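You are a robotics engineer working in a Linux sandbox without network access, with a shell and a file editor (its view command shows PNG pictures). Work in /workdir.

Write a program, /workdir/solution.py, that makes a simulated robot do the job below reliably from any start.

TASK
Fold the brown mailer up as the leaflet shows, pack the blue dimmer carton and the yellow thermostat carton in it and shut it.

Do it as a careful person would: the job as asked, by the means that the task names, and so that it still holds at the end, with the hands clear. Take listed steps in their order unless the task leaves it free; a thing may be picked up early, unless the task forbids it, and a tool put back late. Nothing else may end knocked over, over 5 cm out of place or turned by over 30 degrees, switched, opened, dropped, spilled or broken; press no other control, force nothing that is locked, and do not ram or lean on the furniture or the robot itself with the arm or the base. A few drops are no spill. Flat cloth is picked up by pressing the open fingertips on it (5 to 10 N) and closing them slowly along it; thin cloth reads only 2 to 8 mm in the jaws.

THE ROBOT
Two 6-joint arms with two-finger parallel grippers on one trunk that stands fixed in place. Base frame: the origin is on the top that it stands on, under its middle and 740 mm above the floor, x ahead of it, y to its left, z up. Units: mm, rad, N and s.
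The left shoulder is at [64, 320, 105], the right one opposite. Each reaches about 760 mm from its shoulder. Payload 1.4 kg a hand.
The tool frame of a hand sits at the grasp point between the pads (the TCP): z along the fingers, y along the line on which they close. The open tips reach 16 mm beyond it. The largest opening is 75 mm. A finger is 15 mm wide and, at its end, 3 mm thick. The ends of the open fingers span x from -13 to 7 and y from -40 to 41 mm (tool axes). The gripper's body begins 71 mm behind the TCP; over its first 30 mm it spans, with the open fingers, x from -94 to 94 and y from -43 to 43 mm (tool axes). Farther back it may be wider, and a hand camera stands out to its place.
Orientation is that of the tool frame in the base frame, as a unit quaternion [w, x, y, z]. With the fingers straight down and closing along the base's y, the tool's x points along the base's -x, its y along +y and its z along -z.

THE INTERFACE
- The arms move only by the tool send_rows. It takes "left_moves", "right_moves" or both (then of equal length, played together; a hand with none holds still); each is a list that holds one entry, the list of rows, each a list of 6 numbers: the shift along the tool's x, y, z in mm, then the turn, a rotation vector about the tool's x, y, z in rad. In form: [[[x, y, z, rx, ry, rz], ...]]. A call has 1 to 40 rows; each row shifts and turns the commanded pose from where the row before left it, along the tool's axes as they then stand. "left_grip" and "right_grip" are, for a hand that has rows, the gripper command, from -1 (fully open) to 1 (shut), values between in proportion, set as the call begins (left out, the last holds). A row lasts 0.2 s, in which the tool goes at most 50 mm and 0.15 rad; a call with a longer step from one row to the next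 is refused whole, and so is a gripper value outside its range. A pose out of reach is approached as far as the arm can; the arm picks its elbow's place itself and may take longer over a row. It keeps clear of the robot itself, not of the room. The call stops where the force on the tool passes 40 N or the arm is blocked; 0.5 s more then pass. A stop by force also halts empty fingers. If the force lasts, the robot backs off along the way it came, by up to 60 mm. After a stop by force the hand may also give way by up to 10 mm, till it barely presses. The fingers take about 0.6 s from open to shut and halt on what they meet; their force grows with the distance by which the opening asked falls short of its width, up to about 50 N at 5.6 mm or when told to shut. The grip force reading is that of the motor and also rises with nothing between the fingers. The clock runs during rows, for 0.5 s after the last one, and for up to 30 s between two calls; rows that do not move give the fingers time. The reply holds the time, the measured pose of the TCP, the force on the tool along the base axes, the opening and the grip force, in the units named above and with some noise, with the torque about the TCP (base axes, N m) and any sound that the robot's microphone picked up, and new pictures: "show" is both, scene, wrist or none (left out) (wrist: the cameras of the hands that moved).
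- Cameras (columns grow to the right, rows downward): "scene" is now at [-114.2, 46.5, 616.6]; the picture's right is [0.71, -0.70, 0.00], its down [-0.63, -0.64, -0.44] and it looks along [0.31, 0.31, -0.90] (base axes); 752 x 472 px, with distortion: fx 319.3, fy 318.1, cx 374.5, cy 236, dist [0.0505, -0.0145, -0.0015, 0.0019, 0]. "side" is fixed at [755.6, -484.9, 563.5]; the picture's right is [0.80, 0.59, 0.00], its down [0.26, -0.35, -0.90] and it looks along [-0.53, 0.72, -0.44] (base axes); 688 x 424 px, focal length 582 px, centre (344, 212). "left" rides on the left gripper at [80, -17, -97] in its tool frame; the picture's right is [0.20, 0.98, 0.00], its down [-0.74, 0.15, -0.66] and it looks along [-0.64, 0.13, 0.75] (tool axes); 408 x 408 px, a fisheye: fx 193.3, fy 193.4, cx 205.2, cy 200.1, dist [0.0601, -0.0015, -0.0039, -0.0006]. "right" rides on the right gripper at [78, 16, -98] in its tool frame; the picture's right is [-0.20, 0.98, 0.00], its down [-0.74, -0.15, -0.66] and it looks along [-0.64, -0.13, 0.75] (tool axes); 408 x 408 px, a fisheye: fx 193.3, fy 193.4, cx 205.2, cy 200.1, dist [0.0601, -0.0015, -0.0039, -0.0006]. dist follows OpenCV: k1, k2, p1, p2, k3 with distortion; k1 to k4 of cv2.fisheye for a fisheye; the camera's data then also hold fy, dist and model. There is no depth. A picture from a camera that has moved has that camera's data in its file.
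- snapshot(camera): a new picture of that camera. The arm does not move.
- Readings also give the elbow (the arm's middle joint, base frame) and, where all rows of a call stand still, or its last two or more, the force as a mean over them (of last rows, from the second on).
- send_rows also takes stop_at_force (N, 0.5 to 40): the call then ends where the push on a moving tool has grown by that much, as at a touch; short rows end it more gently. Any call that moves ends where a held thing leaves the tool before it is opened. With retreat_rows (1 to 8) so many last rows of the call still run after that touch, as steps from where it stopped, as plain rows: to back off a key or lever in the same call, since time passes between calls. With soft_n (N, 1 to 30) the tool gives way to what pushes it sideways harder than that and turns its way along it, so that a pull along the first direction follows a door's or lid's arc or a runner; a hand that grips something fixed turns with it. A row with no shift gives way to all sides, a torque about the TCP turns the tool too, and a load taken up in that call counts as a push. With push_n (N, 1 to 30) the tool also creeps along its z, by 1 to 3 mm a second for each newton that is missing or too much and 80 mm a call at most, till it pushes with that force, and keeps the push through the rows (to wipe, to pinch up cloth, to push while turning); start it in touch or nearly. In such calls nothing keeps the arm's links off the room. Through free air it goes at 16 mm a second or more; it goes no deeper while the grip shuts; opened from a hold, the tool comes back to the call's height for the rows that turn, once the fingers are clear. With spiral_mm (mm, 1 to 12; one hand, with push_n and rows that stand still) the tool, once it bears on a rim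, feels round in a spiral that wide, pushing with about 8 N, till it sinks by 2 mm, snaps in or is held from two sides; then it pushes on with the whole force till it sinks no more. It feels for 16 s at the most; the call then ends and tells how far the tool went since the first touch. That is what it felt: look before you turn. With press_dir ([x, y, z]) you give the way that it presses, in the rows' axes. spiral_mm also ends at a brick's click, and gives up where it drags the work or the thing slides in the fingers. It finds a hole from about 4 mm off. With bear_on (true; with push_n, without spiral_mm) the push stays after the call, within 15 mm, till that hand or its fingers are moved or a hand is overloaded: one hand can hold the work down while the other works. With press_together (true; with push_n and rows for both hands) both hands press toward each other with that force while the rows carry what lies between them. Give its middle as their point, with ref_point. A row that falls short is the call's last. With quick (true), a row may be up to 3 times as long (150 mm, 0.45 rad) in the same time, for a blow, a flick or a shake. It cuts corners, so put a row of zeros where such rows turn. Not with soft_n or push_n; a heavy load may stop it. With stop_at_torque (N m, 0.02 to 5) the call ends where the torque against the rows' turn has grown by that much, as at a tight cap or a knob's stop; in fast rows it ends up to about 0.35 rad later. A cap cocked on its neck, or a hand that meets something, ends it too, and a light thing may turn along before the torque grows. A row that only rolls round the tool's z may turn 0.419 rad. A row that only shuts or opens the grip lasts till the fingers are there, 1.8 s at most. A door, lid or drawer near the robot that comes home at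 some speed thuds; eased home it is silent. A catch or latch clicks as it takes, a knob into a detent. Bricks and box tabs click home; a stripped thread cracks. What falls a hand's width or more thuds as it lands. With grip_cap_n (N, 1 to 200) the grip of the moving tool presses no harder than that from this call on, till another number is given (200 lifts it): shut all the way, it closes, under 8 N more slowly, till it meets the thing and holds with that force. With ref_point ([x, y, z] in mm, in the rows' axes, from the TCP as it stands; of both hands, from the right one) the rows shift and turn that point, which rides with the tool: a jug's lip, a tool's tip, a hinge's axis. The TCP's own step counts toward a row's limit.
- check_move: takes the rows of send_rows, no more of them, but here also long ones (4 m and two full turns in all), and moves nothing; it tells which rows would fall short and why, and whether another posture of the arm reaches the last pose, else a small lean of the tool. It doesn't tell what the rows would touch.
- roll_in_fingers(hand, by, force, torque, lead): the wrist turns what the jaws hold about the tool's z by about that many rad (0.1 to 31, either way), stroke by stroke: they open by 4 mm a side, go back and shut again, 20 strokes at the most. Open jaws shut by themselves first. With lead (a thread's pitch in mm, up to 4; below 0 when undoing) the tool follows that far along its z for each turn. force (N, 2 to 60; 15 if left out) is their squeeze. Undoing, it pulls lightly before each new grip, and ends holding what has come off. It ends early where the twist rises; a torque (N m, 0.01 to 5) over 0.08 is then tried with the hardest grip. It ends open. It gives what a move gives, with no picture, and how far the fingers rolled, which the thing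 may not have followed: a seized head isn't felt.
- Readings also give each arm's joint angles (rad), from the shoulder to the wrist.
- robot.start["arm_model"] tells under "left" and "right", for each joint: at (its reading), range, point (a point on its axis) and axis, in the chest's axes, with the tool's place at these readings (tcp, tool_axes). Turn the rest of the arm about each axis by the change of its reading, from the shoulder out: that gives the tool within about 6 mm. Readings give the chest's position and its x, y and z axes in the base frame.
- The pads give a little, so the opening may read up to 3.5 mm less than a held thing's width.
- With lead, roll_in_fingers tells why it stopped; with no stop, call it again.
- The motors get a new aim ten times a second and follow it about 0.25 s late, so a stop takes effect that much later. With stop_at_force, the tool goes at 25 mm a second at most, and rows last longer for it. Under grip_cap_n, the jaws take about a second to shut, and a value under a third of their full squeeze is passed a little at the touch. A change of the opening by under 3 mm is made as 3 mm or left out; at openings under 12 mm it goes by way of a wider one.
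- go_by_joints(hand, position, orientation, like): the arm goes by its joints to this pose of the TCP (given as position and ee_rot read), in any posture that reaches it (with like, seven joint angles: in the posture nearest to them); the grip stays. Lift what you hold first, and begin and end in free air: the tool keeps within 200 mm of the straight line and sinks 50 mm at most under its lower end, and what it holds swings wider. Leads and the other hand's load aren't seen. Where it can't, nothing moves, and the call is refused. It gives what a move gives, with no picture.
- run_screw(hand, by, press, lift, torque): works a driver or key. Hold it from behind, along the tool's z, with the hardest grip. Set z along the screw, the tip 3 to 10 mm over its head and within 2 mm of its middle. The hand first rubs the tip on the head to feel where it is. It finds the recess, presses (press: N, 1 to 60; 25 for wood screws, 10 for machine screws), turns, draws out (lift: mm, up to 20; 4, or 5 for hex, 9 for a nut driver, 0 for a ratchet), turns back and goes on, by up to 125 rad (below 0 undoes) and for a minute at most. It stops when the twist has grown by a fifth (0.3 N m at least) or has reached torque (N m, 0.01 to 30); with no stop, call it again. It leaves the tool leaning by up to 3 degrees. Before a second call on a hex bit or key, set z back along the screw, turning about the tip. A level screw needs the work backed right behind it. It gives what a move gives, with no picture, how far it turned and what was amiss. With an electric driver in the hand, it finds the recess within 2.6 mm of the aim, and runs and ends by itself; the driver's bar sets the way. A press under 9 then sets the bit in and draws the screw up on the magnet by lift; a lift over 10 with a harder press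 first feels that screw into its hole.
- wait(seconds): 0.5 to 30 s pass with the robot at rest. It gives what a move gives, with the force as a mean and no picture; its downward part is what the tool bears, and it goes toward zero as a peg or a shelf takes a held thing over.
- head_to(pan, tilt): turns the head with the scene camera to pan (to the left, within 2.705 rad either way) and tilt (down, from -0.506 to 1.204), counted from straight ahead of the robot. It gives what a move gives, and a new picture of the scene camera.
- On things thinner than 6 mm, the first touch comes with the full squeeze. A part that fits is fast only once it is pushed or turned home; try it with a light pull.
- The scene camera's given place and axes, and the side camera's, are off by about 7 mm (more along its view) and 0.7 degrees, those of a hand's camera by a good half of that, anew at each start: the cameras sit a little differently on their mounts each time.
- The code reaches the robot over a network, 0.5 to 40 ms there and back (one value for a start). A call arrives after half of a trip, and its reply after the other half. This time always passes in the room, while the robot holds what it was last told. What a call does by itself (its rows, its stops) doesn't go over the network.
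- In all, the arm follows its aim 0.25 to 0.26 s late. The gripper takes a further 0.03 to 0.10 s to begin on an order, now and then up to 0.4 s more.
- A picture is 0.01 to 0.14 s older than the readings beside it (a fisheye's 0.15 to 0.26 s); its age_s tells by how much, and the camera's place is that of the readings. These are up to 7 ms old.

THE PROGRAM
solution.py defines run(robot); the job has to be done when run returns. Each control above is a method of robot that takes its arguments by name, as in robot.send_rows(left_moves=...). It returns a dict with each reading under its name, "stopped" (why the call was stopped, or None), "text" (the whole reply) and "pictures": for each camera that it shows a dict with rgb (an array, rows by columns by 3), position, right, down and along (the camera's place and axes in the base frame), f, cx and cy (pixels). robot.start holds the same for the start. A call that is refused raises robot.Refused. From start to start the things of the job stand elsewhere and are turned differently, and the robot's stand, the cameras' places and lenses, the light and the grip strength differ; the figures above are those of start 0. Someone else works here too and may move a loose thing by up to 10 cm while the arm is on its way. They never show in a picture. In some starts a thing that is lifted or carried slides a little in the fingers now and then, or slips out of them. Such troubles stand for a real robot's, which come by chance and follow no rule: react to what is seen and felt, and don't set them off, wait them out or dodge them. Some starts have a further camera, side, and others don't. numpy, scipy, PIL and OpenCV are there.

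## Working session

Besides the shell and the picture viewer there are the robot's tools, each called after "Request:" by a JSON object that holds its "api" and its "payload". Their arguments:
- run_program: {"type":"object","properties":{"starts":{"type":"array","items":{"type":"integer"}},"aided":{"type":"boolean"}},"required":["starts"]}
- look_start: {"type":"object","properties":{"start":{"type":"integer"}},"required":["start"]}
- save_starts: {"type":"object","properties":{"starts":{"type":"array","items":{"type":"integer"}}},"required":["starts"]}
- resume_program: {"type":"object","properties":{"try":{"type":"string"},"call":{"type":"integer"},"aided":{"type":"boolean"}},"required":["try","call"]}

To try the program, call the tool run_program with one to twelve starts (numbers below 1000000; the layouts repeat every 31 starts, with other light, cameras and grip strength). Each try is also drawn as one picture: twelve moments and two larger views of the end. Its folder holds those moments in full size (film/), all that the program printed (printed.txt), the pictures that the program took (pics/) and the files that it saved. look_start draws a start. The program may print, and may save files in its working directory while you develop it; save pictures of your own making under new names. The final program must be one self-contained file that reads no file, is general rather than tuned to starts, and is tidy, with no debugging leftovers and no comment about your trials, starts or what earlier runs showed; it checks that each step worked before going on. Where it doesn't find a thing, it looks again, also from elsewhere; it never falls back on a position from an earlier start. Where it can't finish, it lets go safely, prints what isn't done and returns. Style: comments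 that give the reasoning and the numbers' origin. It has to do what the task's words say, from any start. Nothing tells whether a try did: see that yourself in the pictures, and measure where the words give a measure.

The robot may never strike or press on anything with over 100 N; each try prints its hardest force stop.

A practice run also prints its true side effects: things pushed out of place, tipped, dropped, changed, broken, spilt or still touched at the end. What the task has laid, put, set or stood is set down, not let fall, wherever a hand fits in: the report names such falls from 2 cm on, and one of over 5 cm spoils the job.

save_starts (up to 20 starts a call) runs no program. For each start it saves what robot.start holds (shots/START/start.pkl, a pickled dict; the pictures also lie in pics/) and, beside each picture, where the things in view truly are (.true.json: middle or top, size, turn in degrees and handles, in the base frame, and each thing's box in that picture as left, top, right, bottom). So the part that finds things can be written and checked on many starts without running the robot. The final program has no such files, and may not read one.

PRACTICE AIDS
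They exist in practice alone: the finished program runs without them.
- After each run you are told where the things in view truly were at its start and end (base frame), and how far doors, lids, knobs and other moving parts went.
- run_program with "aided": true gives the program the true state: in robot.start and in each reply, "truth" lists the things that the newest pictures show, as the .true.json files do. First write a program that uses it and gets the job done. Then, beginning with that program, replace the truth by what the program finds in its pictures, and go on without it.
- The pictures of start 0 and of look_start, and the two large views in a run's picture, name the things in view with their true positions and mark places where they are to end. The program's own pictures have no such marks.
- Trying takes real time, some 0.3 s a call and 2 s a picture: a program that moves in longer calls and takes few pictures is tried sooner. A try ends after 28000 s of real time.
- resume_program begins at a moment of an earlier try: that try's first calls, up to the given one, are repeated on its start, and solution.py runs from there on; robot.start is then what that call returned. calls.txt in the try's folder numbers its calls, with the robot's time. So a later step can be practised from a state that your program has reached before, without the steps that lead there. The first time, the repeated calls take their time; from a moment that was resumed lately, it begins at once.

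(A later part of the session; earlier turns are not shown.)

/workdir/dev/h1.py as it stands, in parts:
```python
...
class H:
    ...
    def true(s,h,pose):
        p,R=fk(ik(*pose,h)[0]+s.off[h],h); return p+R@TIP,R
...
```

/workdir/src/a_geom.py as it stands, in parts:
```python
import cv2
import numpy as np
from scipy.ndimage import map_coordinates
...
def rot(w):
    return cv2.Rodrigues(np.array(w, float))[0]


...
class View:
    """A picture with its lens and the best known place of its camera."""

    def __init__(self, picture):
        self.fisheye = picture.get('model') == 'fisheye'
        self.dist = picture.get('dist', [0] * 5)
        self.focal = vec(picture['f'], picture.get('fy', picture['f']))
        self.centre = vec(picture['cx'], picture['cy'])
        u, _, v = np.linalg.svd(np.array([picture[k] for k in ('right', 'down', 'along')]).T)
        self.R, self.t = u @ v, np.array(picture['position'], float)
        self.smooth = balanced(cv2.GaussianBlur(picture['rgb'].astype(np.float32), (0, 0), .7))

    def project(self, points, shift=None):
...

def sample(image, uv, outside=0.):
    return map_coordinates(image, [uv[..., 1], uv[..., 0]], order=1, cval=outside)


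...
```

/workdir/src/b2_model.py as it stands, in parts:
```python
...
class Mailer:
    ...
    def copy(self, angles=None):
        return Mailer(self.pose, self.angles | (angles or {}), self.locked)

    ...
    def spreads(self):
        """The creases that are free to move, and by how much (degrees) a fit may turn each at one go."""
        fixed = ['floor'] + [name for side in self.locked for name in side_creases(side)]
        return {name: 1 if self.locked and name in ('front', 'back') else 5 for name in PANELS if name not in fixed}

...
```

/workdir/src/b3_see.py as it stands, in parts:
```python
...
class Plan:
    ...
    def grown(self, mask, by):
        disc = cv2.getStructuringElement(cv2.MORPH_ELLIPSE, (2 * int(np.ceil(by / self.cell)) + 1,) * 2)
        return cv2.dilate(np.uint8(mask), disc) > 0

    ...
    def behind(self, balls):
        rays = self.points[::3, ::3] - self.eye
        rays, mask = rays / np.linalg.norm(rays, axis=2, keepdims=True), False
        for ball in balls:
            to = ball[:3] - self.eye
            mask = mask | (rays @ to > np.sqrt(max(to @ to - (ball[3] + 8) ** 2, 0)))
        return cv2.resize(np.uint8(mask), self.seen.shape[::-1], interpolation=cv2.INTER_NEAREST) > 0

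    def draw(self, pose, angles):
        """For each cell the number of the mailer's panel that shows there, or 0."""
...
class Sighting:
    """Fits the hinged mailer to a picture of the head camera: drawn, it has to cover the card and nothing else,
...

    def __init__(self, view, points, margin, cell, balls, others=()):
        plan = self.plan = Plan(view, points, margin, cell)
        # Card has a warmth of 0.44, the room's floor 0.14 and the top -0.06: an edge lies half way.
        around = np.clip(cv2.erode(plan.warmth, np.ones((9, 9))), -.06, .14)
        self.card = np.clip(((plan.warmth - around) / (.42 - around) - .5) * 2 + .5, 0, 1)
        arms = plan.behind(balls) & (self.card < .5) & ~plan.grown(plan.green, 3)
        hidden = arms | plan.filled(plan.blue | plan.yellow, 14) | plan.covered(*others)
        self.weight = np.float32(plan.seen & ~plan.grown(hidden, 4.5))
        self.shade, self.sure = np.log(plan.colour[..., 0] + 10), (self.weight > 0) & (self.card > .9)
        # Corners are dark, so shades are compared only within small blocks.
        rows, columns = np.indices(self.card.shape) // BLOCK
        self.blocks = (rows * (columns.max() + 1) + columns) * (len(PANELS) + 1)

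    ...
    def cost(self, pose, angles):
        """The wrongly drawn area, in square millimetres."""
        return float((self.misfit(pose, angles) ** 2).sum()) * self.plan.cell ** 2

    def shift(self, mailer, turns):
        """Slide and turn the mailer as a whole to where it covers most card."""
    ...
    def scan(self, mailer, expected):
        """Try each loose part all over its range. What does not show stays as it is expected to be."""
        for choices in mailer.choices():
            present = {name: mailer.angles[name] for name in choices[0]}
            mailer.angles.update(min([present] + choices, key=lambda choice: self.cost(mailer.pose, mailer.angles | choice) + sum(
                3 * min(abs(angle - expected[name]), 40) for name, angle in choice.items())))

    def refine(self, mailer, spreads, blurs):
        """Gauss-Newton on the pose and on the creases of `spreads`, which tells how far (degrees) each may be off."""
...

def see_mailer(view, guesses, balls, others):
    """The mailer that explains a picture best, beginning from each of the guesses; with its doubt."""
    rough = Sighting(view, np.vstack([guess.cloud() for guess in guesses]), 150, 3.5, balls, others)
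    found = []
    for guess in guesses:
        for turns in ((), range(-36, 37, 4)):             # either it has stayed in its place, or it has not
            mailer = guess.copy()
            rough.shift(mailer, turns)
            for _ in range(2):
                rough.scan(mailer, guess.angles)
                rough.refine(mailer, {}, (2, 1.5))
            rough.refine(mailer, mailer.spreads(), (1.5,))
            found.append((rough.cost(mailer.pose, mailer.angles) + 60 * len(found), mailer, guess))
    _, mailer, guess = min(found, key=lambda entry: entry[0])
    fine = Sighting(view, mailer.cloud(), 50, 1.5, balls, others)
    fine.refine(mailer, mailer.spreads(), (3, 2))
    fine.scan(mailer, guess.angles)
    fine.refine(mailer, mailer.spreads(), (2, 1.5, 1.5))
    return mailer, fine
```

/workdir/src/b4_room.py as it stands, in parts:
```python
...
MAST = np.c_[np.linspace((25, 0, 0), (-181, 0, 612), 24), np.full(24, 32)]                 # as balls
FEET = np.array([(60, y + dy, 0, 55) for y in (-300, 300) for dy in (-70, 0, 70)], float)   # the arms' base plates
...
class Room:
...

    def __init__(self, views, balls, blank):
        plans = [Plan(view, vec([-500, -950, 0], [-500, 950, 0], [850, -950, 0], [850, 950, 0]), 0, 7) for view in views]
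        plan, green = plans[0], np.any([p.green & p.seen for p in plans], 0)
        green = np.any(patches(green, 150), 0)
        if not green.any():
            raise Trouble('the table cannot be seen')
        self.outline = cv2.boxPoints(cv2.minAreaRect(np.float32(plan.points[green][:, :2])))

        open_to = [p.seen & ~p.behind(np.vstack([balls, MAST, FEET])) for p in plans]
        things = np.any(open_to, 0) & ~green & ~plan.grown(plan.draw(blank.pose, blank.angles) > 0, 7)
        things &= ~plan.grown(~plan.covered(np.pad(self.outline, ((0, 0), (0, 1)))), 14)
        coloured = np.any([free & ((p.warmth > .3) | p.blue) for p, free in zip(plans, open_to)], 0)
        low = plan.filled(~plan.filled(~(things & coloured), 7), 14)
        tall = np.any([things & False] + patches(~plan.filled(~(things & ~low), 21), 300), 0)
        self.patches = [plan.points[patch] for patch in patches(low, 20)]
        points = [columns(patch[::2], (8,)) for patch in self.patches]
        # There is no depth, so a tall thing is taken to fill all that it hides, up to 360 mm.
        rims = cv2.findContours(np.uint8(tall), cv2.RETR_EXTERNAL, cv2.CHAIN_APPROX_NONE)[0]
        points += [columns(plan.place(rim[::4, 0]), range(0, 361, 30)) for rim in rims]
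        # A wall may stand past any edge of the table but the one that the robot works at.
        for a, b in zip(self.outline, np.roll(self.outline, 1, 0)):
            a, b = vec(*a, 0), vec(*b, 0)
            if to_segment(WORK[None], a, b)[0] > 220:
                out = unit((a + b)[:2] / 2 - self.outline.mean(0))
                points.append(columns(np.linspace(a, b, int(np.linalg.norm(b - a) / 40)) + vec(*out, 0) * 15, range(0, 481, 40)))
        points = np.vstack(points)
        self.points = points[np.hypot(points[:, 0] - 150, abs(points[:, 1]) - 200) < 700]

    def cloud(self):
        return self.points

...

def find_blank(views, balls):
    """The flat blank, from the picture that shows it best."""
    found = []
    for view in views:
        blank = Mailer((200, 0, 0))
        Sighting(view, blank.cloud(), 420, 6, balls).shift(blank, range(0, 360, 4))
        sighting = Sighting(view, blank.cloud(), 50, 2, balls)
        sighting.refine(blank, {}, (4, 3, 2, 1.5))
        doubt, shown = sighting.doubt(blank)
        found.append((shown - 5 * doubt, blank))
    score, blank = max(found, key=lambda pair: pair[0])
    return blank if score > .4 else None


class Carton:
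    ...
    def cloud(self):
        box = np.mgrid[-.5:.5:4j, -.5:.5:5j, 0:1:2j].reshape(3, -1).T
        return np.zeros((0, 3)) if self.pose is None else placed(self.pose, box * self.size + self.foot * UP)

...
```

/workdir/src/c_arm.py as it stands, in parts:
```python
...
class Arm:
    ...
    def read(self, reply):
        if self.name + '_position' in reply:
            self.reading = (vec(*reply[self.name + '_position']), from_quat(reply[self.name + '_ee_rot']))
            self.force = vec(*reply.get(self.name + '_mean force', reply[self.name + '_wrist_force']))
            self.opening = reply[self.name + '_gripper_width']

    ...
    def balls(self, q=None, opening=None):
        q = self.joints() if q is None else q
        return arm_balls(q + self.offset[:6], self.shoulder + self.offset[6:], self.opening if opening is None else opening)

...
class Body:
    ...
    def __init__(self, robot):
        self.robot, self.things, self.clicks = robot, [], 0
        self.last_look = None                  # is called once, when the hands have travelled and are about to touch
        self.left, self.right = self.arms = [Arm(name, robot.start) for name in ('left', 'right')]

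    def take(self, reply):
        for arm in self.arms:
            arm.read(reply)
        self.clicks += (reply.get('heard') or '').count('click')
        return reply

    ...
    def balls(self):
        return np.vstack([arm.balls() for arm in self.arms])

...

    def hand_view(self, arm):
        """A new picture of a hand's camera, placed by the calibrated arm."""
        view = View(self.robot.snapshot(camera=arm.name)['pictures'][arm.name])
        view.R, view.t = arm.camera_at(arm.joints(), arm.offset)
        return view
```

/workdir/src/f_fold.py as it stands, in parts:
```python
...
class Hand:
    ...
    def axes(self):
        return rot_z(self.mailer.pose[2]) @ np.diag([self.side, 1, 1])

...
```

```bash
cd /workdir; for r in 052 056 057 060 061; do echo "## $r"; ls runs/${r}_start8 | tr '\n' ' '; f=$(ls runs/${r}_start8/*.py 2>/dev/null | head -1); [ -n "$f" ] && awk '/^def ex\(r\)/,0' $f | cut -c1-260; cut -c1-210 runs/${r}_start8/out.txt | sed -E 's/ (l|r)(iw|wt)=[0-9]+//g' | tail -22; done
```

```text
## 052
calls.txt film film.png log.pkl out.txt pics printed.txt solution.py state223.pkl state235.pkl state264.pkl def ex(r):
    b=resume(r); L,R=b.arms; b.cams=[]; real=type(r._r).__name__!='Fake'; b.who='l'
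    h=Hand(b,L,b.M,1); h.go((ON_FLOOR,LEANING),(ON_FLOOR+vec(-10,0,85),LEANING))
    holder,hand=Hand(b,R,b.M,-1),Hand(b,L,b.M,-1)
    hand.reach(vec(150,-100,90),(48,125,-90,0))
    holder.reach(ON_FLOOR+vec(-10,0,85),LEANING); holder.bear(ON_FLOOR,LEANING,-25*UP)
    fold_ears(hand); holder.go((ON_FLOOR,LEANING),(ON_FLOOR+vec(-10,0,85),LEANING)); b.note('ears')
    holder,hand=Hand(b,L,b.M,1),Hand(b,R,b.M,1)
    hand.reach(vec(225,-15,90),(40,180,-90,8))
    b.mark()
    draw_walls(holder); b.note('held','side'); b.mark(); b.who='r'
    roll_side(hand)
run=main(ex)
221 ears: l [-178.9   -4.4   70. ] e[ 0.1 -3.4  0. ] F[ 1.3 -0.4 -0.3] w0 | M[292.0, -1.0] -90.0 t0 bw=62 fw=67 lbe=74 lfe=80 rbe=76 rfe=79 row=20
STATE 223
226 on ears: l [-77.1  14.5  57.5] e[12.9 14.  26.1] F[0.1 2.7 8.6] w75 | M[286.0, -1.0] -89.0 t0 bw=58 fw=82 lbe=76 lfe=81 row=20
228 drawn: l [-77.2  18.   55.6] e[25.2 23.9 43.6] F[-0.7  0.6 13.4] w58 | M[287.0, -1.0] -89.0 t4 bw=65 fw=81 lbe=74 lfe=80 row=20
230 drawn: l [-76.6  18.5  55.8] e[26.  24.7 47.6] F[-1.9 -0.9 16.8] w42 | M[287.0, -1.0] -89.0 t0 bw=68 fw=81 lbe=72 lfe=80 row=20
232 drawn: l [-77.7   2.8  52.4] e[24.9  9.1 47.1] F[-1.5 -2.9 17.6] w28 | M[287.0, -1.0] -89.0 t0 bw=90 fw=81 lbe=65 lfe=80 row=10
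234 held: l [-77.7   2.8  52.4] e[24.9  9.1 47.1] F[-1.5 -2.9 17.6] w28 | M[287.0, -1.0] -89.0 t0 bw=90 fw=81 lbe=65 lfe=80 row=9
STATE 235
239 follow [140.1 -15.   30.6] lag [ 4.6  1.4 -3.8]: r [136.8 -12.   35.3] e[ 3.7 -1.8 -9.6] F[ 1.3 -3.  -1. ] w0 | M[287.0, 1.0] -91.0 t1 bw=92 fw=81 lbe=69 lfe=80 rbe=88 rfe=79 row=36
241 follow [127.3 -15.   44.8] lag [ 6.   2.6 -3. ]: r [128.  -12.1  43.9] e[  3.3  -2.1 -10.4] F[ 3.3  0.5 -1.4] w0 | M[287.0, 1.0] -91.0 t1 bw=92 lbe=69 lfe=80 rbe=88 rfe=79 row=48
243 follow [110.4 -15.   53.8] lag [3.1 2.6 2.6]: r [116.6 -10.9  46.8] e[  6.4  -1.  -14.4] F[ 4.   1.8 -2. ] w0 | M[287.0, 1.0] -91.0 t1 bw=92 lbe=70 lfe=80 rbe=88 rfe=81 row=59
245 follow [ 95.3 -15.   56.5] lag [-0.1  2.4  7.1]: r [101.7 -11.3  50.9] e[  8.   -0.4 -15.3] F[ 4.5 -0.2 -1.5] w0 | M[287.0, 1.0] -91.0 t1 bw=92 lbe=70 lfe=80 rbe=89 rfe=86 row=77 rwt=-20
248 rolled 52 56: r [103.8  -0.1  64. ] e[ 18.1  -2.3 -15.8] F[13.4  2.4  2.7] w52 | M[280.0, 9.0] -97.0 t9 bw=90 lbe=72 lfe=80 low=9 rbe=110 rfe=93 rlw=2 row=91 rwt=-4
251 rolled 52 52: r [111.2   7.9  61.8] e[31.5  1.  -8.5] F[14.8 -0.3  4.3] w51 | M[279.0, 16.0] -98.0 t18 bw=87 fw=78 lbe=73 lfe=80 low=18 rbe=89 rfe=88 row=83 rwt=-3
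254 rolled 50 42: r [111.9  10.6  63.5] e[36.7  6.7 13. ] F[21.4 -1.1  2.8] w51 | M[283.0, 21.0] -97.0 t26 bw=84 fw=78 lbe=71 lfe=80 low=26 l=2 rbe=88 rfe=88 row=84
257 rolled 36 30: r [107.5  11.2  56.3] e[28.4 14.5 25.8] F[16.2 -0.  14.2] w36 | M[286.0, 18.0] -95.0 t25 bw=84 fw=78 lbe=70 lfe=80 low=26 l=2 rbe=89 rfe=89 row=88
260 rolled 18 26: r [108.8  12.7  50.5] e[ 5.9 22.8 24.5] F[10.9 -0.2 10.1] w18 | M[289.0, 15.0] -93.0 t24 bw=84 fw=78 lbe=70 lfe=80 low=24 rbe=88 rfe=87 row=79
263 rolled 0 26: r [110.1  13.6  48.2] e[ 4.2 24.5 22.2] F[10.5 -0.6  8.8] w0 | M[290.0, 14.0] -93.0 t23 bw=84 fw=78 lbe=70 lfe=80 low=24 rbe=88 rfe=86 row=79
STATE 264
calls 264 t 403.7 cpu 1
## 056
calls.txt film film.png log.pkl out.txt pics printed.txt solution.py state314.pkl state321.pkl def ex(r):
    b=resume(r); L,R=b.arms; b.cams=[]; real=type(r._r).__name__!='Fake'; b.who='r'
    holder,hand=Hand(b,L,b.M,1),Hand(b,R,b.M,1)
    at=(0,None,-90,15)
    def fine(t):
        b.note(t)
        if real: P('   ',[r.ang(k) for k in ('right outer wall','right wall top','right inner wall','front wall','back wall')])
    hand.go((vec(90,-15,19),at),opening=30,rest=2)
    hand.go((vec(90,-15,19),at),opening=0,rest=5); fine('pinch')
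    hand.go((vec(90,-15,19),at),opening=0,rest=3,grip_cap_n=7); fine('light')
    for z in (10,4,-2):
        hand.go((vec(90,-15,z),at),step=3,rest=2); fine('down')
    hand.go((vec(90,-15,10),at),opening=30,rest=3,grip_cap_n=200); fine('open')
    b.mark()
    hand.go((vec(90,-15,85),at),rest=0)
    hand.go((vec(90,-15,75),at),opening=0,rest=2)
    hand.go((vec(90,-15,66),at),(vec(90,-15,66),at,-15*UP),step=5,rest=2); fine('top')
    hand.go((vec(90,-15,90),at)); fine('up'); b.mark()
run=main(ex)
303 pinch: r [ 87.7 -13.3  16.6] e[-1.3  1.7 -2.4] F[0.3 0.4 0.9] w8 | M[298.0, 8.0] -91.0 t0 bw=87 fw=88 lbe=94 lfe=94 rfe=90 row=90
    [90.0, 72.3, 107.9, 87.6, 86.6]
305 light: r [ 87.7 -13.3  16.6] e[-1.3  1.7 -2.4] F[0.3 0.1 0.5] w9 | M[298.0, 8.0] -91.0 t0 bw=87 fw=88 lbe=94 lfe=94 rfe=90 row=90
    [90.0, 72.4, 107.7, 87.6, 86.6]
307 down: r [ 87.4 -13.5  15.8] e[-1.6  1.5  5.8] F[-0.7  1.4  7.2] w9 | M[298.0, 8.0] -91.0 t0 bw=87 fw=88 lbe=94 lfe=94 rfe=90 row=90
    [90.0, 72.8, 107.4, 87.7, 86.6]
  ~~ call 308 : heard: click, click
309 down: r [ 87.2 -13.3  14.6] e[-1.8  1.8 10.6] F[-1.   0.5 11.7] w9 | M[298.0, 8.0] -91.0 t0 bw=87 fw=88 lbe=94 lfe=94 rfe=90 row=90
    [90.0, 79.9, 100.4, 87.7, 86.6]
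311 down: r [ 87.4 -12.1   8. ] e[-1.6  2.9 10. ] F[ 0.7 -0.6  9.1] w9 | M[298.0, 8.0] -91.0 t0 bw=87 fw=88 lbe=94 lfe=95 rfe=90 row=90
    [90.0, 80.9, 99.5, 87.7, 86.6]
313 open: r [ 88.9 -14.7   8.1] e[-0.1  0.3 -1.9] F[ 3.4 -2.4 -0.9] w30 | M[298.0, 8.0] -91.0 t0 bw=87 fw=88 lbe=94 lfe=95 rfe=90 row=90
    [89.6, 80.7, 98.6, 87.7, 86.6]
STATE 314
318 top: r [ 87.2 -14.3  67.9] e[-20.4  18.5  28.8] F[-0.5  0.  17.5] w0 | M[298.0, 8.0] -91.0 t0 bw=87 fw=88 lbe=94 lfe=95 rfe=90 rlw=2 row=90
    [90.4, 86.2, 94.2, 87.8, 86.7]
320 up: r [ 87.5 -13.7  87.7] e[-2.5  1.3 -2.3] F[ 1.7 -1.3 -1.4] w0 | M[298.0, 8.0] -91.0 t0 bw=87 fw=88 lbe=94 lfe=95 rfe=90 rlw=2 row=90
    [89.5, 86.2, 93.1, 87.8, 86.7]
STATE 321
calls 321 t 457.1 cpu 0
## 057
calls.txt film film.png log.pkl out.txt pics printed.txt solution.py state360.pkl state409.pkl def ex(r):
    b=resume(r); L,R=b.arms; b.cams=[]; real=type(r._r).__name__!='Fake'; b.who='l'
    l1,r1=Hand(b,L,b.M,1),Hand(b,R,b.M,1)
    across=(0,None,-90,24)
    r1.go((vec(90,-15,90),ASTRIDE),opening=40)
    r1.go((vec(90,-15,35),ASTRIDE),step=15); r1.grip(vec(90,-15,35),ASTRIDE,'wall')
    r1.go((vec(90,-15,35),ASTRIDE,-22*UP))
    l1.go((vec(-95,4,12),across),opening=40,rest=2,grip_cap_n=200); l1.go((vec(-98,4,90),across)); b.note('ears free')
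    see(b)
    hand=Hand(b,L,b.M,-1); hand.opening=40
    hand.go((vec(150,-12,90),(4,180,-90,3)),opening=0)
    crease_side(hand); b.mark()
    roll_side(hand)
    r1.go((vec(90,-15,35),ASTRIDE)); r1.go((vec(90,-15,35),ASTRIDE),opening=30,rest=2); r1.go((vec(90,-15,90),ASTRIDE))
    park(b); b.mark(); shots(b,'side')
run=main(ex)
353 twisted 30 112: l [-147.3   -9.9   66.5] e[8.4 2.4 2.8] F[1.8 3.1 2.5] w2 | M[298.0, -8.0] -91.0 t0 bw=86 fw=88 lbe=78 lfe=82 low=33 rfe=90 row=90
355 twisted 10 112: l [-157.   -10.2   45.4] e[6.7 2.1 3.5] F[1.8 2.3 2.7] w2 | M[298.0, -8.0] -91.0 t0 bw=86 fw=88 lbe=74 lfe=81 low=13 rfe=90 row=90
359 released: l [-196.6  -14.8  104.6] e[-0.5 -2.6 -2.5] F[ 1.3 -0.3 -1.1] w45 | M[298.0, -7.0] -91.0 t0 bw=86 fw=88 lbe=74 lfe=81 low=20 rfe=90 rlw=2 row=90
STATE 360
364 follow [140.1 -15.   30.6] lag [ 3.4  1.9 -4.7]: l [-135.8  -17.4   36.4] e[-5.7 -2.8 -9.4] F[-1.3  0.4 -3.4] w0 | M[298.0, -7.0] -91.0 t0 bw=85 fw=88 lbe=82 lfe=84 low=45 rfe=90 rlw=2 
366 follow [127.3 -15.   44.8] lag [ 3.6  3.6 -4.5]: l [-127.1  -17.1   44.7] e[-6.8 -3.2 -9.3] F[-1.7 -1.9 -2.9] w0 | M[298.0, -7.0] -91.0 t0 bw=85 fw=88 lbe=84 lfe=86 low=57 rfe=90 rlw=2 
368 follow [110.4 -15.   53.8] lag [ 3.1  5.2 -3.1]: l [-111.1  -17.1   52. ] e[-6.6 -4.  -8. ] F[-2.1  0.7 -2. ] w0 | M[298.0, -7.0] -91.0 t0 bw=85 fw=88 lbe=87 lfe=88 low=76 rfe=90 rlw=2 
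370 follow [ 95.3 -15.   56.5] lag [ 1.2  5.8 -1. ]: l [-97.7 -15.7  54. ] e[-7.4 -3.7 -6.6] F[-4.3 -0.2 -3.1] w0 | M[298.0, -7.0] -91.0 t0 bw=85 fw=88 lbe=90 lfe=90 low=90 rfe=90 rlw=2 row
372 rolled 52 56: l [-117.7  -19.2   41.9] e[-38.5  -2.8 -29.4] F[-15.   -1.4  -1.7] w51 | M[299.0, -11.0] -92.0 t0 fw=88 lbe=92 lfe=94 low=90 rfe=90 rlw=2 row=90
374 rolled 52 52: l [-121.3  -18.8   52.4] e[-54.   -5.7  -9. ] F[-16.2  -2.9   5.3] w51 | M[299.0, -11.0] -92.0 t0 bw=85 fw=88 lbe=96 lfe=102 low=91 rfe=90 rlw=2 row=90
376 rolled 50 42: l [-123.   -17.9   62.3] e[-64.7  -8.1  20.6] F[-16.   -2.7  14.1] w51 | M[299.0, -11.0] -92.0 t0 fw=88 lbe=99 lfe=108 low=91 rfe=90 rlw=2 row=90
378 rolled 36 30: l [-115.8  -17.2   59.9] e[-52.4  -2.   30.1] F[-11.6  -0.   20. ] w34 | M[299.0, -11.0] -92.0 t0 fw=88 lbe=98 lfe=106 low=91 rfe=90 rlw=2 row=90
380 rolled 24 16: l [-119.5  -17.8   38.9] e[-35.8  -0.3  22.9] F[-6.3  1.8 16. ] w24 | M[299.0, -11.0] -92.0 t0 fw=88 lbe=96 lfe=102 low=91 rfe=90 rlw=2 row=90
382 pinched: l [-111.8  -21.4   25.7] e[-18.2  -3.7   7.7] F[-1.9  2.   6.4] w0 | M[299.0, -11.0] -92.0 t0 bw=85 fw=88 lbe=90 lfe=90 low=90 rfe=90 rlw=2 row=90
385 stroked: l [-116.1  -22.6   16.4] e[-22.5  -4.9  18.4] F[-5.5 -0.1 13.1] w0 | M[299.0, -11.0] -92.0 t0 bw=86 fw=88 lbe=91 lfe=90 low=90 rfe=90 rlw=2 row=90
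388 pinched: l [-115.4  -24.1   19.5] e[-21.7  -6.4   1.5] F[-7.4 -3.8 -0.1] w0 | M[299.0, -11.0] -92.0 t0 bw=86 fw=88 lbe=90 lfe=90 low=90 rfe=90 rlw=2 row=90
391 stroked: l [-115.5  -24.8   17.6] e[-21.8  -7.1  19.6] F[-5.8 -0.5 14.2] w0 | M[299.0, -11.0] -92.0 t0 bw=86 fw=88 lbe=91 lfe=90 low=90 rfe=90 rlw=2 row=90
394 pinched: l [-116.7  -24.5   17.6] e[-23.   -6.8  -0.4] F[-7.9 -2.6 -0.4] w0 | M[299.0, -11.0] -92.0 t0 bw=86 fw=88 lbe=90 lfe=90 low=90 rfe=90 rlw=2 row=90
397 stroked: l [-116.2  -24.7   16.4] e[-22.6  -7.   18.4] F[-5.8  0.8 15.6] w0 | M[299.0, -11.0] -92.0 t0 bw=86 fw=88 lbe=91 lfe=90 low=90 rfe=90 rlw=2 row=90
403 pressed: l [-99.8 -20.8  88.7] e[-6.1 -3.1 -1.3] F[-2.6 -1.  -1.6] w0 | M[299.0, -11.0] -92.0 t0 fw=88 lbe=88 lfe=88 low=79 rfe=90 rlw=2 row=90
STATE 409
calls 410 t 553.6 cpu 1
## 060
calls.txt film film.png log.pkl out.txt pics printed.txt solution.py state414.pkl def ex(r):
    b=resume(r); L,R=b.arms; b.cams=[]; real=type(r._r).__name__!='Fake'; b.who='l'
    r1=Hand(b,R,b.M,1); hand=Hand(b,L,b.M,-1); hand.opening=45
    hold=(0,None,-90,32)
    r1.go((vec(90,-15,35),ASTRIDE),opening=30,rest=2); r1.go((vec(90,-12,35),hold)); r1.grip(vec(90,-12,35),hold,'wall'); r1.go((vec(90,-12,35),hold,-10*UP))
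    roll_side(hand)
    r1.go((vec(90,-12,35),hold)); r1.go((vec(90,-12,35),hold),opening=30,rest=2); r1.go((vec(90,-15,90),hold))
    park(b); b.mark(); shots(b,'side')
run=main(ex)
369 up: l [-111.   -17.4   78.6] e[-4.  -2.4 -5.4] F[-1.  -0.4 -1.6] w0 | M[298.0, -8.0] -91.0 t0 fw=88 lbe=87 lfe=88 low=74 rbe=90 rfe=90 rlw=2 row=90
371 rolled 34 58: l [-116.5  -15.6   75.5] e[0.  0.  3.6] F[-1.3  3.1  1. ] w34 | M[298.0, -8.0] -91.0 t0 fw=88 lbe=87 lfe=87 low=69 rbe=90 rfe=90 row=90
373 rolled 34 57: l [-89.7 -18.4  73.2] e[-1.8  4.   6. ] F[-1.9 -0.9  1.6] w34 | M[298.0, -8.0] -91.0 t0 fw=88 lbe=89 lfe=89 low=87 rbe=90 rfe=90 row=90
375 rolled 34 50: l [-86.4 -20.5  58.3] e[ 6.6 11.5 20.4] F[-1.8  0.5  5.9] w34 | M[298.0, -8.0] -91.0 t0 fw=88 lbe=90 lfe=90 low=90 rbe=90 rfe=90 row=90
377 rolled 30 46: l [-86.9 -20.9  47.4] e[ 9.8 13.7 18.4] F[-2.1 -2.1  3.5] w28 | M[298.0, -8.0] -91.0 t0 fw=88 lbe=90 lfe=90 low=90 rbe=90 rfe=90 rlw=2 row=90
379 rolled 30 42: l [-84.7 -22.3  39.2] e[4.  7.6 9.3] F[-3.3 -2.6  1.6] w28 | M[298.0, -8.0] -91.0 t0 fw=88 lbe=90 lfe=90 low=90 rbe=90 rfe=90 rlw=2 row=90
381 rolled 48 38: l [-72.3 -24.6  39.1] e[-12.1  -9.4  -5.9] F[-4.2 -3.  -1.6] w48 | M[298.0, -8.0] -91.0 t0 bw=87 fw=88 lbe=90 lfe=90 low=90 rbe=90 rfe=90 row=90
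383 rolled 36 26: l [-78.2 -22.8  28.9] e[-13.6  -8.6  -0.6] F[-4.  -2.7  2.1] w34 | M[298.0, -9.0] -91.0 t0 bw=87 fw=88 lbe=90 lfe=90 low=90 rbe=90 rfe=90 row=90
385 rolled 24 16: l [-86.2 -20.3  21.3] e[ 0.8 -5.3  4.7] F[-1.  -1.5  1.8] w25 | M[298.0, -10.0] -91.0 t0 fw=88 lbe=89 lfe=89 low=89 rbe=90 rfe=90 rlw=2 row=90
387 pinched: l [-92.4 -19.5  20.8] e[-0.4 -4.4  2.8] F[-0.9 -1.8  0.7] w8 | M[298.0, -9.0] -91.0 t0 fw=88 lbe=90 lfe=90 low=90 rbe=90 rfe=90 rlw=2 row=90
390 stroked: l [-92.3 -17.5  10.2] e[-0.3 -2.5 12.2] F[-0.4 -0.7  7.8] w9 | M[298.0, -9.0] -91.0 t0 fw=88 lbe=90 lfe=90 low=90 rbe=90 rfe=90 rlw=2 row=90
393 pinched: l [-93.3 -18.9  11.9] e[-2.3 -3.9 -6.1] F[-1.1 -2.  -0.8] w8 | M[298.0, -8.0] -91.0 t1 fw=88 lbe=90 lfe=90 low=90 rbe=90 rfe=90 rlw=2 row=90
396 stroked: l [-93.1 -19.4   9.4] e[-2.1 -4.4 11.4] F[1.6 1.4 9.1] w9 | M[298.0, -8.0] -91.0 t0 fw=88 lbe=90 lfe=90 low=90 rbe=90 rfe=90 rlw=2 row=90
399 pinched: l [-92.6 -19.9  11.9] e[-2.6 -4.9 -6.1] F[ 0.1 -0.9 -0.4] w8 | M[298.0, -7.0] -91.0 t1 fw=88 lbe=90 lfe=90 low=90 rbe=90 rfe=90 rlw=2 row=90
402 stroked: l [-92.3 -20.    9.7] e[-2.3 -5.  11.7] F[1. 0. 9.] w9 | M[298.0, -7.0] -91.0 t0 fw=88 lbe=90 lfe=90 low=90 rbe=90 rfe=90 rlw=2 row=90
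  ~~ call 406 : heard: click, click
408 pressed: l [-90.6 -17.3  89.8] e[-0.6 -2.3 -0.2] F[4.7 3.9 1.8] w0 | M[298.0, -7.0] -91.0 t0 fw=89 lbe=90 lfe=90 low=90 rbe=90 rfe=90 row=90
STATE 414
calls 415 t 562.2 cpu 1
## 061
calls.txt film film.png log.pkl out.txt pics printed.txt solution.py state453.pkl def ex(r):
    b=resume(r); L,R=b.arms; b.cams=[]; real=type(r._r).__name__!='Fake'; b.who='l'
    if not real: b.M.angles=dict(back=86,front=88,**{k+s:90 for k in('outer','top','inner','front ear','back ear') for s in '+-'})
    else: b.M.angles.update(back=86,front=88,**{k+s:90 for k in('outer','top','inner','front ear','back ear') for s in '+-'})
    C=[Carton('blue dimmer carton',(50,75,22),27),Carton('yellow thermostat carton',(42,62,18),-35)]
    for c in C:
        t=r.T[c.name]; c.foot=t['foot_top_z'][0]; opts=[]
        for k in (90,-90):
            c.pose=vec(*t['centre'][:2],(t['yaw']+k)*RAD); opts.append((L.solve(Hand(b,L,c,1).pose(vec(0,0,20),CARRYING))[1],k))
        P(opts); c.pose=vec(*t['centre'][:2],(t['yaw']+max(opts)[1])*RAD); b.things.append(c)
    for c in C:
        pack(b,b.M,c,L)
        m=r.pose(); t=r.T.get(c.name)
        if t: P(c.name,rot_z(-m[2])@(vec(*t['centre'])-vec(*m[:2],0)),t['yaw']-m[2]/RAD)
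    park(b,L); b.mark(); shots(b,'side')
run=main(ex)
[(np.float64(-0.9525361779697881), 90), (np.float64(0.17440682368901428), -90)]
[(np.float64(-0.9494400872498305), 90), (np.float64(0.16276656522801447), -90)]
422 gripped: l [-476.4  -56.5   11.9] e[-2.3 -2.3 -1.1] F[ 0.3  0.2 -0.5] w50 | M[298.0, -7.0] -91.0 t0 lbe=90 lfe=90 low=90 rbe=90 rfe=90 rlw=2 row=90
426 follow [27.  1. 88.] lag [ 0.9  3.6 -0.2]: l [25.9 -3.5 88.2] e[-1.1 -4.5  0.2] F[8.1 4.  2.4] w50 | M[298.0, -7.0] -91.0 t0 bw=89 fw=89 rbe=90 rfe=90 rlw=2 row=90
428 follow [27.  4. 23.] lag [ 1.1  3.8 -0.7]: l [26.7  3.8 23.7] e[-1.2 -3.8  0.9] F[-1.  -2.4 -0.1] w50 | M[298.0, -7.0] -91.0 t0 bw=89 fw=89 lfe=90 low=90 rbe=90 rfe=90 row=90
430 set: l [27.2  2.1  9.5] e[ 0.2 -1.9  6.5] F[1.  1.  4.2] w50 | M[298.0, -7.0] -91.0 t0 bw=89 fw=89 lbe=90 lfe=90 low=90 rbe=90 rfe=90 row=90
433 packed: l [25.3 -5.3 93.1] e[-1.7 -1.3 -2.9] F[8.4 5.8 2.2] w60 | M[298.0, -7.0] -91.0 t0 bw=89 fw=89 rbe=90 rfe=90 rlw=2 row=90
blue dimmer carton [27.9  8.5 14. ] 91.0
440 gripped: l [-533.5 -123.3   12.2] e[-0.6 -1.  -0.8] F[-0.7  0.1 -0.3] w42 | M[298.0, -7.0] -91.0 t0 bw=89 fw=89 lfe=90 low=90 rbe=90 rfe=90 rlw=2 row=90
444 follow [-35.   1.  88.] lag [0.5 2.7 0.7]: l [-35.6  -2.4  87.1] e[-0.6 -3.4 -0.9] F[6.2 3.  3.2] w42 | M[298.0, -7.0] -91.0 t0 bw=89 fw=89 lbe=90 lfe=90 low=90
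446 follow [-35.   4.  23.] lag [ 0.2  3.3 -1.3]: l [-34.6   3.3  25.5] e[-0.1 -3.4  1.8] F[-2.4 -1.8 -2. ] w42 | M[298.0, -7.0] -91.0 t0 bw=89 fw=89 lbe=90 lfe=90 low=90 rfe=90 row=90 rwt=
448 set: l [-35.6   2.4   8.1] e[-0.6 -1.6  5.1] F[0.7 0.4 4.3] w42 | M[298.0, -7.0] -91.0 t0 bw=89 fw=89 lbe=90 lfe=90 low=90 rbe=90 rfe=90 row=90
451 packed: l [-36.4  -5.3  92.8] e[-1.4 -1.3 -3.2] F[ 0.3  1.6 -1.2] w51 | M[298.0, -7.0] -91.0 t0 bw=89 fw=89 lbe=90 lfe=90 low=90
yellow thermostat carton [-34.3  16.4  12. ] 92.0
STATE 453
calls 454 t 623.0 cpu 1
```

```bash
cd /workdir; python3 - <<'E'
import json,numpy as np
for s in range(31):
    T={t['name']:t for t in json.load(open(f'shots/{s}/pics/000_scene.true.json'))['things']}
    l=f'{s:2d}'
    for n,t in T.items():
        if 'now' in t: continue
        c=t.get('centre') or t.get('top')
        l+=f" |{n[:9]} {c[0]:.0f},{c[1]:.0f} {t.get('yaw',0):.0f}"
    print(l)
E
```

```text
 0 |brown mai 206,159 79 |blue dimm 198,539 -170 |brown mai 202,159 79 |yellow th 213,451 -170 |order boa 205,497 -170
 1 |brown mai 220,180 104 |blue dimm 233,598 142 |brown mai 216,179 104 |yellow th 177,527 142 |order boa 206,564 142
 2 |brown mai 145,-9 -97 |blue dimm 310,-353 162 |brown mai 149,-9 -97 |yellow th 282,-438 162 |order boa 297,-394 162 |mailer le 540,-6 -98 |left modu 338,262 -90 |white swi 288,378 -90
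 3 |brown mai 200,-86 121 |blue dimm 177,238 -86 |brown mai 197,-88 121 |yellow th 267,244 -86 |order boa 220,241 -86
 4 |brown mai 177,-83 110 |blue dimm 276,244 122 |brown mai 173,-84 110 |yellow th 200,197 122 |order boa 240,221 122
 5 |brown mai 211,176 97 |blue dimm 249,595 123 |brown mai 207,175 97 |yellow th 173,546 123 |order boa 212,571 123
 6 |brown mai 277,204 112 |blue dimm 164,552 72 |brown mai 273,203 112 |yellow th 78,579 72
 7 |brown mai 251,238 75 |blue dimm 264,589 120 |brown mai 247,239 75 |yellow th 186,544 120
 8 |brown mai 219,135 94 |blue dimm 252,468 48 |brown mai 215,135 94 |yellow th 185,528 48 |order boa 220,497 48
 9 |brown mai 236,184 98 |blue dimm 89,546 -162 |brown mai 232,183 98 |yellow th 116,460 -162
10 |brown mai 235,169 83 |blue dimm 28,545 -61 |brown mai 231,170 83 |yellow th 106,589 -61
11 |brown mai 239,215 95 |blue dimm 122,601 165 |brown mai 235,215 95 |yellow th 98,514 165
12 |brown mai 190,-124 121 |blue dimm 252,165 22 |brown mai 187,-126 121 |yellow th 218,248 22 |order boa 236,205 22
13 |brown mai 244,-86 125 |blue dimm 277,197 77 |brown mai 240,-88 125 |yellow th 189,216 77 |order boa 235,206 77
14 |brown mai 229,222 94 |blue dimm -5,542 -92 |brown mai 225,222 94 |yellow th 84,539 -92
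15 |brown mai 178,-177 59 |blue dimm 385,104 -125 |brown mai 175,-175 59 |yellow th 458,52 -125 |order boa 420,79 -125
16 |brown mai 268,198 60 |blue dimm 99,649 -142 |brown mai 264,200 60 |yellow th 155,578 -142
17 |brown mai 255,191 64 |blue dimm 159,570 -142 |brown mai 251,193 64 |yellow th 215,500 -142 |order boa 186,537 -142
18 |brown mai 258,191 67 |blue dimm 192,568 57 |brown mai 255,192 67 |yellow th 117,618 57
19 |brown mai 212,154 80 |blue dimm 168,557 -178 |brown mai 208,155 80 |yellow th 171,467 -178 |order boa 169,514 -178
20 |brown mai 279,241 75 |blue dimm 138,589 -108 |brown mai 276,242 75 |yellow th 224,561 -108
21 |brown mai 280,204 60 |blue dimm 136,603 -171 |brown mai 277,206 60 |yellow th 150,514 -171
22 |brown mai 154,117 -105 |blue dimm 244,-169 -150 |brown mai 158,116 -105 |yellow th 290,-246 -150 |order boa 266,-206 -150 |mailer le 569,110 -108
23 |brown mai 261,-120 70 |blue dimm 240,269 167 |brown mai 257,-119 70 |yellow th 220,181 167 |order boa 231,227 167
24 |brown mai 263,214 70 |blue dimm 185,575 -28 |brown mai 260,215 70 |yellow th 226,655 -28
25 |brown mai 231,165 88 |blue dimm 104,461 91 |brown mai 227,165 88 |yellow th 14,459 91
26 |brown mai 261,207 111 |blue dimm 260,544 46 |brown mai 257,206 111 |yellow th 196,606 46
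27 |brown mai 246,-106 86 |blue dimm 287,223 109 |brown mai 242,-106 86 |yellow th 202,194 109 |order boa 247,209 109
28 |brown mai 263,229 116 |blue dimm 173,569 -57 |brown mai 259,228 116 |yellow th 249,617 -57
29 |brown mai 228,201 98 |blue dimm 208,576 -180 |brown mai 224,201 98 |yellow th 208,486 -180 |order boa 208,533 -180
30 |brown mai 260,-157 57 |blue dimm 289,195 65 |brown mai 256,-155 57 |yellow th 207,234 65 |order boa 250,214 65
```

```bash
cd /workdir; cp -r src tmp/src_ctx10; python3 - <<'E'
import re
def sub(f,a,b,n=1):
    s=open(f).read(); assert a in s,(f,a); open(f,'w').write(s.replace(a,b) if n==0 else s.replace(a,b,n))
# views carry the arms' places
sub('src/a_geom.py','import cv2\n','from contextlib import contextmanager\n\nimport cv2\n')
sub('src/a_geom.py','''    """A picture with its lens and the best known place of its camera."""

    def __init__(self, picture):
''','''    """A picture with its lens, the best known place of its camera, and balls round the arms as they then stood."""

    def __init__(self, picture, balls=()):
        self.balls = balls
''')
sub('src/a_geom.py',"self.R, self.t = u @ v, np.array(picture['position'], float)","self.R, self.t = self.given = u @ v, np.array(picture['position'], float)")
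sub('src/a_geom.py','''def sample(image''','''def remounted(given, shift):
    """A camera's pose when it sits off on its mount by a small move in its own axes."""
    R, t = given
    return R @ rot(shift[3:] / 200), t + R @ shift[:3]


def sample(image''')
sub('src/b3_see.py','def __init__(self, view, points, margin, cell, balls, others=()):','def __init__(self, view, points, margin, cell, others=()):')
sub('src/b3_see.py','plan.behind(balls) &','plan.behind(view.balls) &')
s=open('src/b3_see.py').read(); s=s[:s.index('def see_mailer')]+'''def see_mailer(view, guesses, others):
    """The mailer that explains a picture best, beginning from each of the guesses, and its sighting."""
    rough = Sighting(view, np.vstack([guess.cloud() for guess in guesses]), 150, 3.5, others)
    found = []
    for guess in guesses:
        for turns in ((), range(-36, 37, 4)):             # either it has stayed in its place, or it has not
            mailer = guess.copy()
            rough.shift(mailer, turns)
            for _ in range(2):
                rough.scan(mailer, guess.angles)
                rough.refine(mailer, {}, (2, 1.5))
            rough.refine(mailer, mailer.spreads(), (1.5,))
            found.append((rough.cost(mailer.pose, mailer.angles) + 60 * len(found), mailer, guess))
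    _, mailer, guess = min(found, key=lambda entry: entry[0])
    fine = Sighting(view, mailer.cloud(), 50, 1.5, others)
    fine.refine(mailer, mailer.spreads(), (3, 2))
    fine.scan(mailer, guess.angles)
    fine.refine(mailer, mailer.spreads(), (2, 1.5, 1.5))
    return mailer, fine


def follow_mailer(view, known, others):
    """The same for a mailer that may have been moved, but not folded. It stays put unless elsewhere fits much better."""
    rough = Sighting(view, known.cloud(), 150, 3.5, others)
    stayed, moved = known.copy(), known.copy()
    rough.shift(moved, range(-36, 37, 4))
    for mailer in (stayed, moved):
        rough.refine(mailer, {}, (2, 1.5))
    mailer = moved if rough.cost(moved.pose, moved.angles) < rough.cost(stayed.pose, stayed.angles) - 600 else stayed
    fine = Sighting(view, mailer.cloud(), 50, 2, others)
    fine.refine(mailer, {}, (3, 2, 1.5))
    return mailer, fine
'''; open('src/b3_see.py','w').write(s)
sub('src/b4_room.py','def __init__(self, views, balls, blank):','def __init__(self, views, blanks):')
sub('src/b4_room.py','''        open_to = [p.seen & ~p.behind(np.vstack([balls, MAST, FEET])) for p in plans]
        things = np.any(open_to, 0) & ~green & ~plan.grown(plan.draw(blank.pose, blank.angles) > 0, 7)
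''','''        open_to = [p.seen & ~p.behind(np.vstack([view.balls, MAST, FEET])) for p, view in zip(plans, views)]
        things = np.any(open_to, 0) & ~green & ~plan.grown(np.any([plan.draw(blank.pose, {}) for blank in blanks], 0), 7)
''')
sub('src/b4_room.py','def find_blank(views, balls):','def find_blank(views):')
sub('src/b4_room.py','420, 6, balls)','420, 6)')
sub('src/b4_room.py','50, 2, balls)','50, 2)')
sub('src/c_arm.py',"        self.last_look = None  ","        self.head_shift = np.zeros(6)          # how the head's camera sits off on its mount\n        self.last_look = None  ")
sub('src/c_arm.py','''    def hand_view(self, arm):''','''    def head_view(self, pan=0):
        """A new picture of the head's camera, nearly as far down as it looks."""
        reply = self.take(self.robot.head_to(pan=float(pan), tilt=1.15))
        view = View(reply['pictures']['scene'], self.balls())
        view.R, view.t = remounted(view.given, self.head_shift)
        return view

    def hand_view(self, arm):''')
E
sed -n 1,60p dev/x2.py | cut -c1-200; python3 - <<'E'
import pickle
s=pickle.load(open('/workdir/shots/3/start.pkl','rb')); print({k:v for k,v in s.items() if k not in('pictures','arm_model','text')})
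E
```

```text
def ex(r):
    b=r.body=Body(r); L,R=b.arms
    b.take(r.head_to(pan=0.,tilt=1.15))
    m=r.pose(); mid=vec(m[0],m[1],0)
    park={a:(vec(230,-a.side*400,110),tool(10,-a.side*30,180)) for a in b.arms}
    b.move(park,swing=True,grip={L:75,R:75})
    rng=np.random.default_rng(1)
    for arm in b.arms:
        k=0; looks=[]; views=[]
        while k<20:
            p=vec(rng.uniform(180,340),m[1]*.6+rng.uniform(-130,130),rng.uniform(45,110))
            az=np.arctan2(*(p-arm.shoulder)[1::-1])/RAD
            T=tool(rng.uniform(0,40),az+rng.uniform(-100,100),180+arm.side*rng.uniform(-20,90))
            q,room=arm.solve((p,T))
            if room<.12 or (p-T[:,2]*100+T[:,0]*90)[2]<p[2]+25 or np.hypot(*(p-T[:,2]*170)[:2])<190 or np.hypot(*(p-T[:,2]*100+T[:,0]*90)[:2])<90: continue
            k+=1; r.tag='cal'
            b.move({arm:(p,T)},swing=True,rest=2)
            v=b.hand_view(arm); views.append(v); looks.append(arm.joints())
        r.tag=''
        arm.mount=fit_mount(views,*arm.mount)
        data=[]
        for v,q in zip(views,looks):
            v.R,v.t=arm.camera_at(q,arm.offset); info=fit_camera(v,m,(30,20,12,7,4,3,2.5))
            if info is not None: data.append((q,v.R,v.t))
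        def res(x):
            out=[x/3/RAD]
            for q,Rc,t in data:
                A,a=arm.camera_at(q,x); out+=[(a-t)/2,rotvec(A@Rc.T)/RAD/.5]
            return np.concatenate(out)
        arm.offset=least_squares(res,np.zeros(6),loss='soft_l1').x
        P(arm.name,len(data),arm.offset/RAD,arm.mount[1]-arm.given_mount[1])
        b.move({arm:park[arm]},swing=True)
    arm=L if m[1]>0 else R
    for depth,spot,w in ((5,(0,0),0),(10,(0,0),0),(18,(0,0),0),(10,(arm.side*-120,0),0),(10,(0,0),75)):
        p=placed(r.pose(),[*spot,3]); T=tool(0,0,180)
        b.move({arm:(p+25*UP,T)},swing=True,grip={arm:w}); b.move({arm:(p-depth*UP,T)},step=5,rest=2); r.rep(f'press {depth} {spot} {w}',arm)
        for d in (vec(0,-60*np.sign(m[1]),0),vec(0,0,0)):
            b.move({arm:(p+d-depth*UP,T)},step=10,rest=2); r.rep('drag',arm)
        if w: b.move({arm:(p-depth*UP,tool(0,0,180+30))},rest=2); r.rep('twist',arm)
        b.move({arm:(p+25*UP,T)})
run=main(ex)
{'stopped': None, 't': 0.0, 'left_position': [394.5, 297.3, 113.9], 'left_ee_rot': [-0.015, -0.001, 1.0, -0.002], 'left_wrist_force': [0.3, -0.9, 0.4], 'left_moment': [0.01, 0.01, -0.02], 'left_gripper_width': 75.0, 'left_gripper_force': 0.1, 'left_joint angles': [0.005, 0.445, 0.0, 1.328, 1.398, 1.567, 0.007], 'left_elbow': [193.9, 299.0, 343.1], 'right_position': [399.4, -296.9, 117.1], 'right_ee_rot': [-0.013, 0.002, 1.0, 0.002], 'right_wrist_force': [-0.1, 0.7, -0.5], 'right_moment': [0.02, -0.01, 0.02], 'right_gripper_width': 75.0, 'right_gripper_force': 0.1, 'right_joint angles': [0.005, 0.463, 0.0, 1.29, 1.415, 1.567, 0.009], 'right_elbow': [197.9, -299.0, 341.0], 'chest position': [0.1, 0.1, 105.0], 'chest axes': [[1.0, 0.0, 0.0], [0.0, 1.0, 0.0], [0.0, 0.0, 1.0]], 'head pan, tilt': [0.209, 1.115]}
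```

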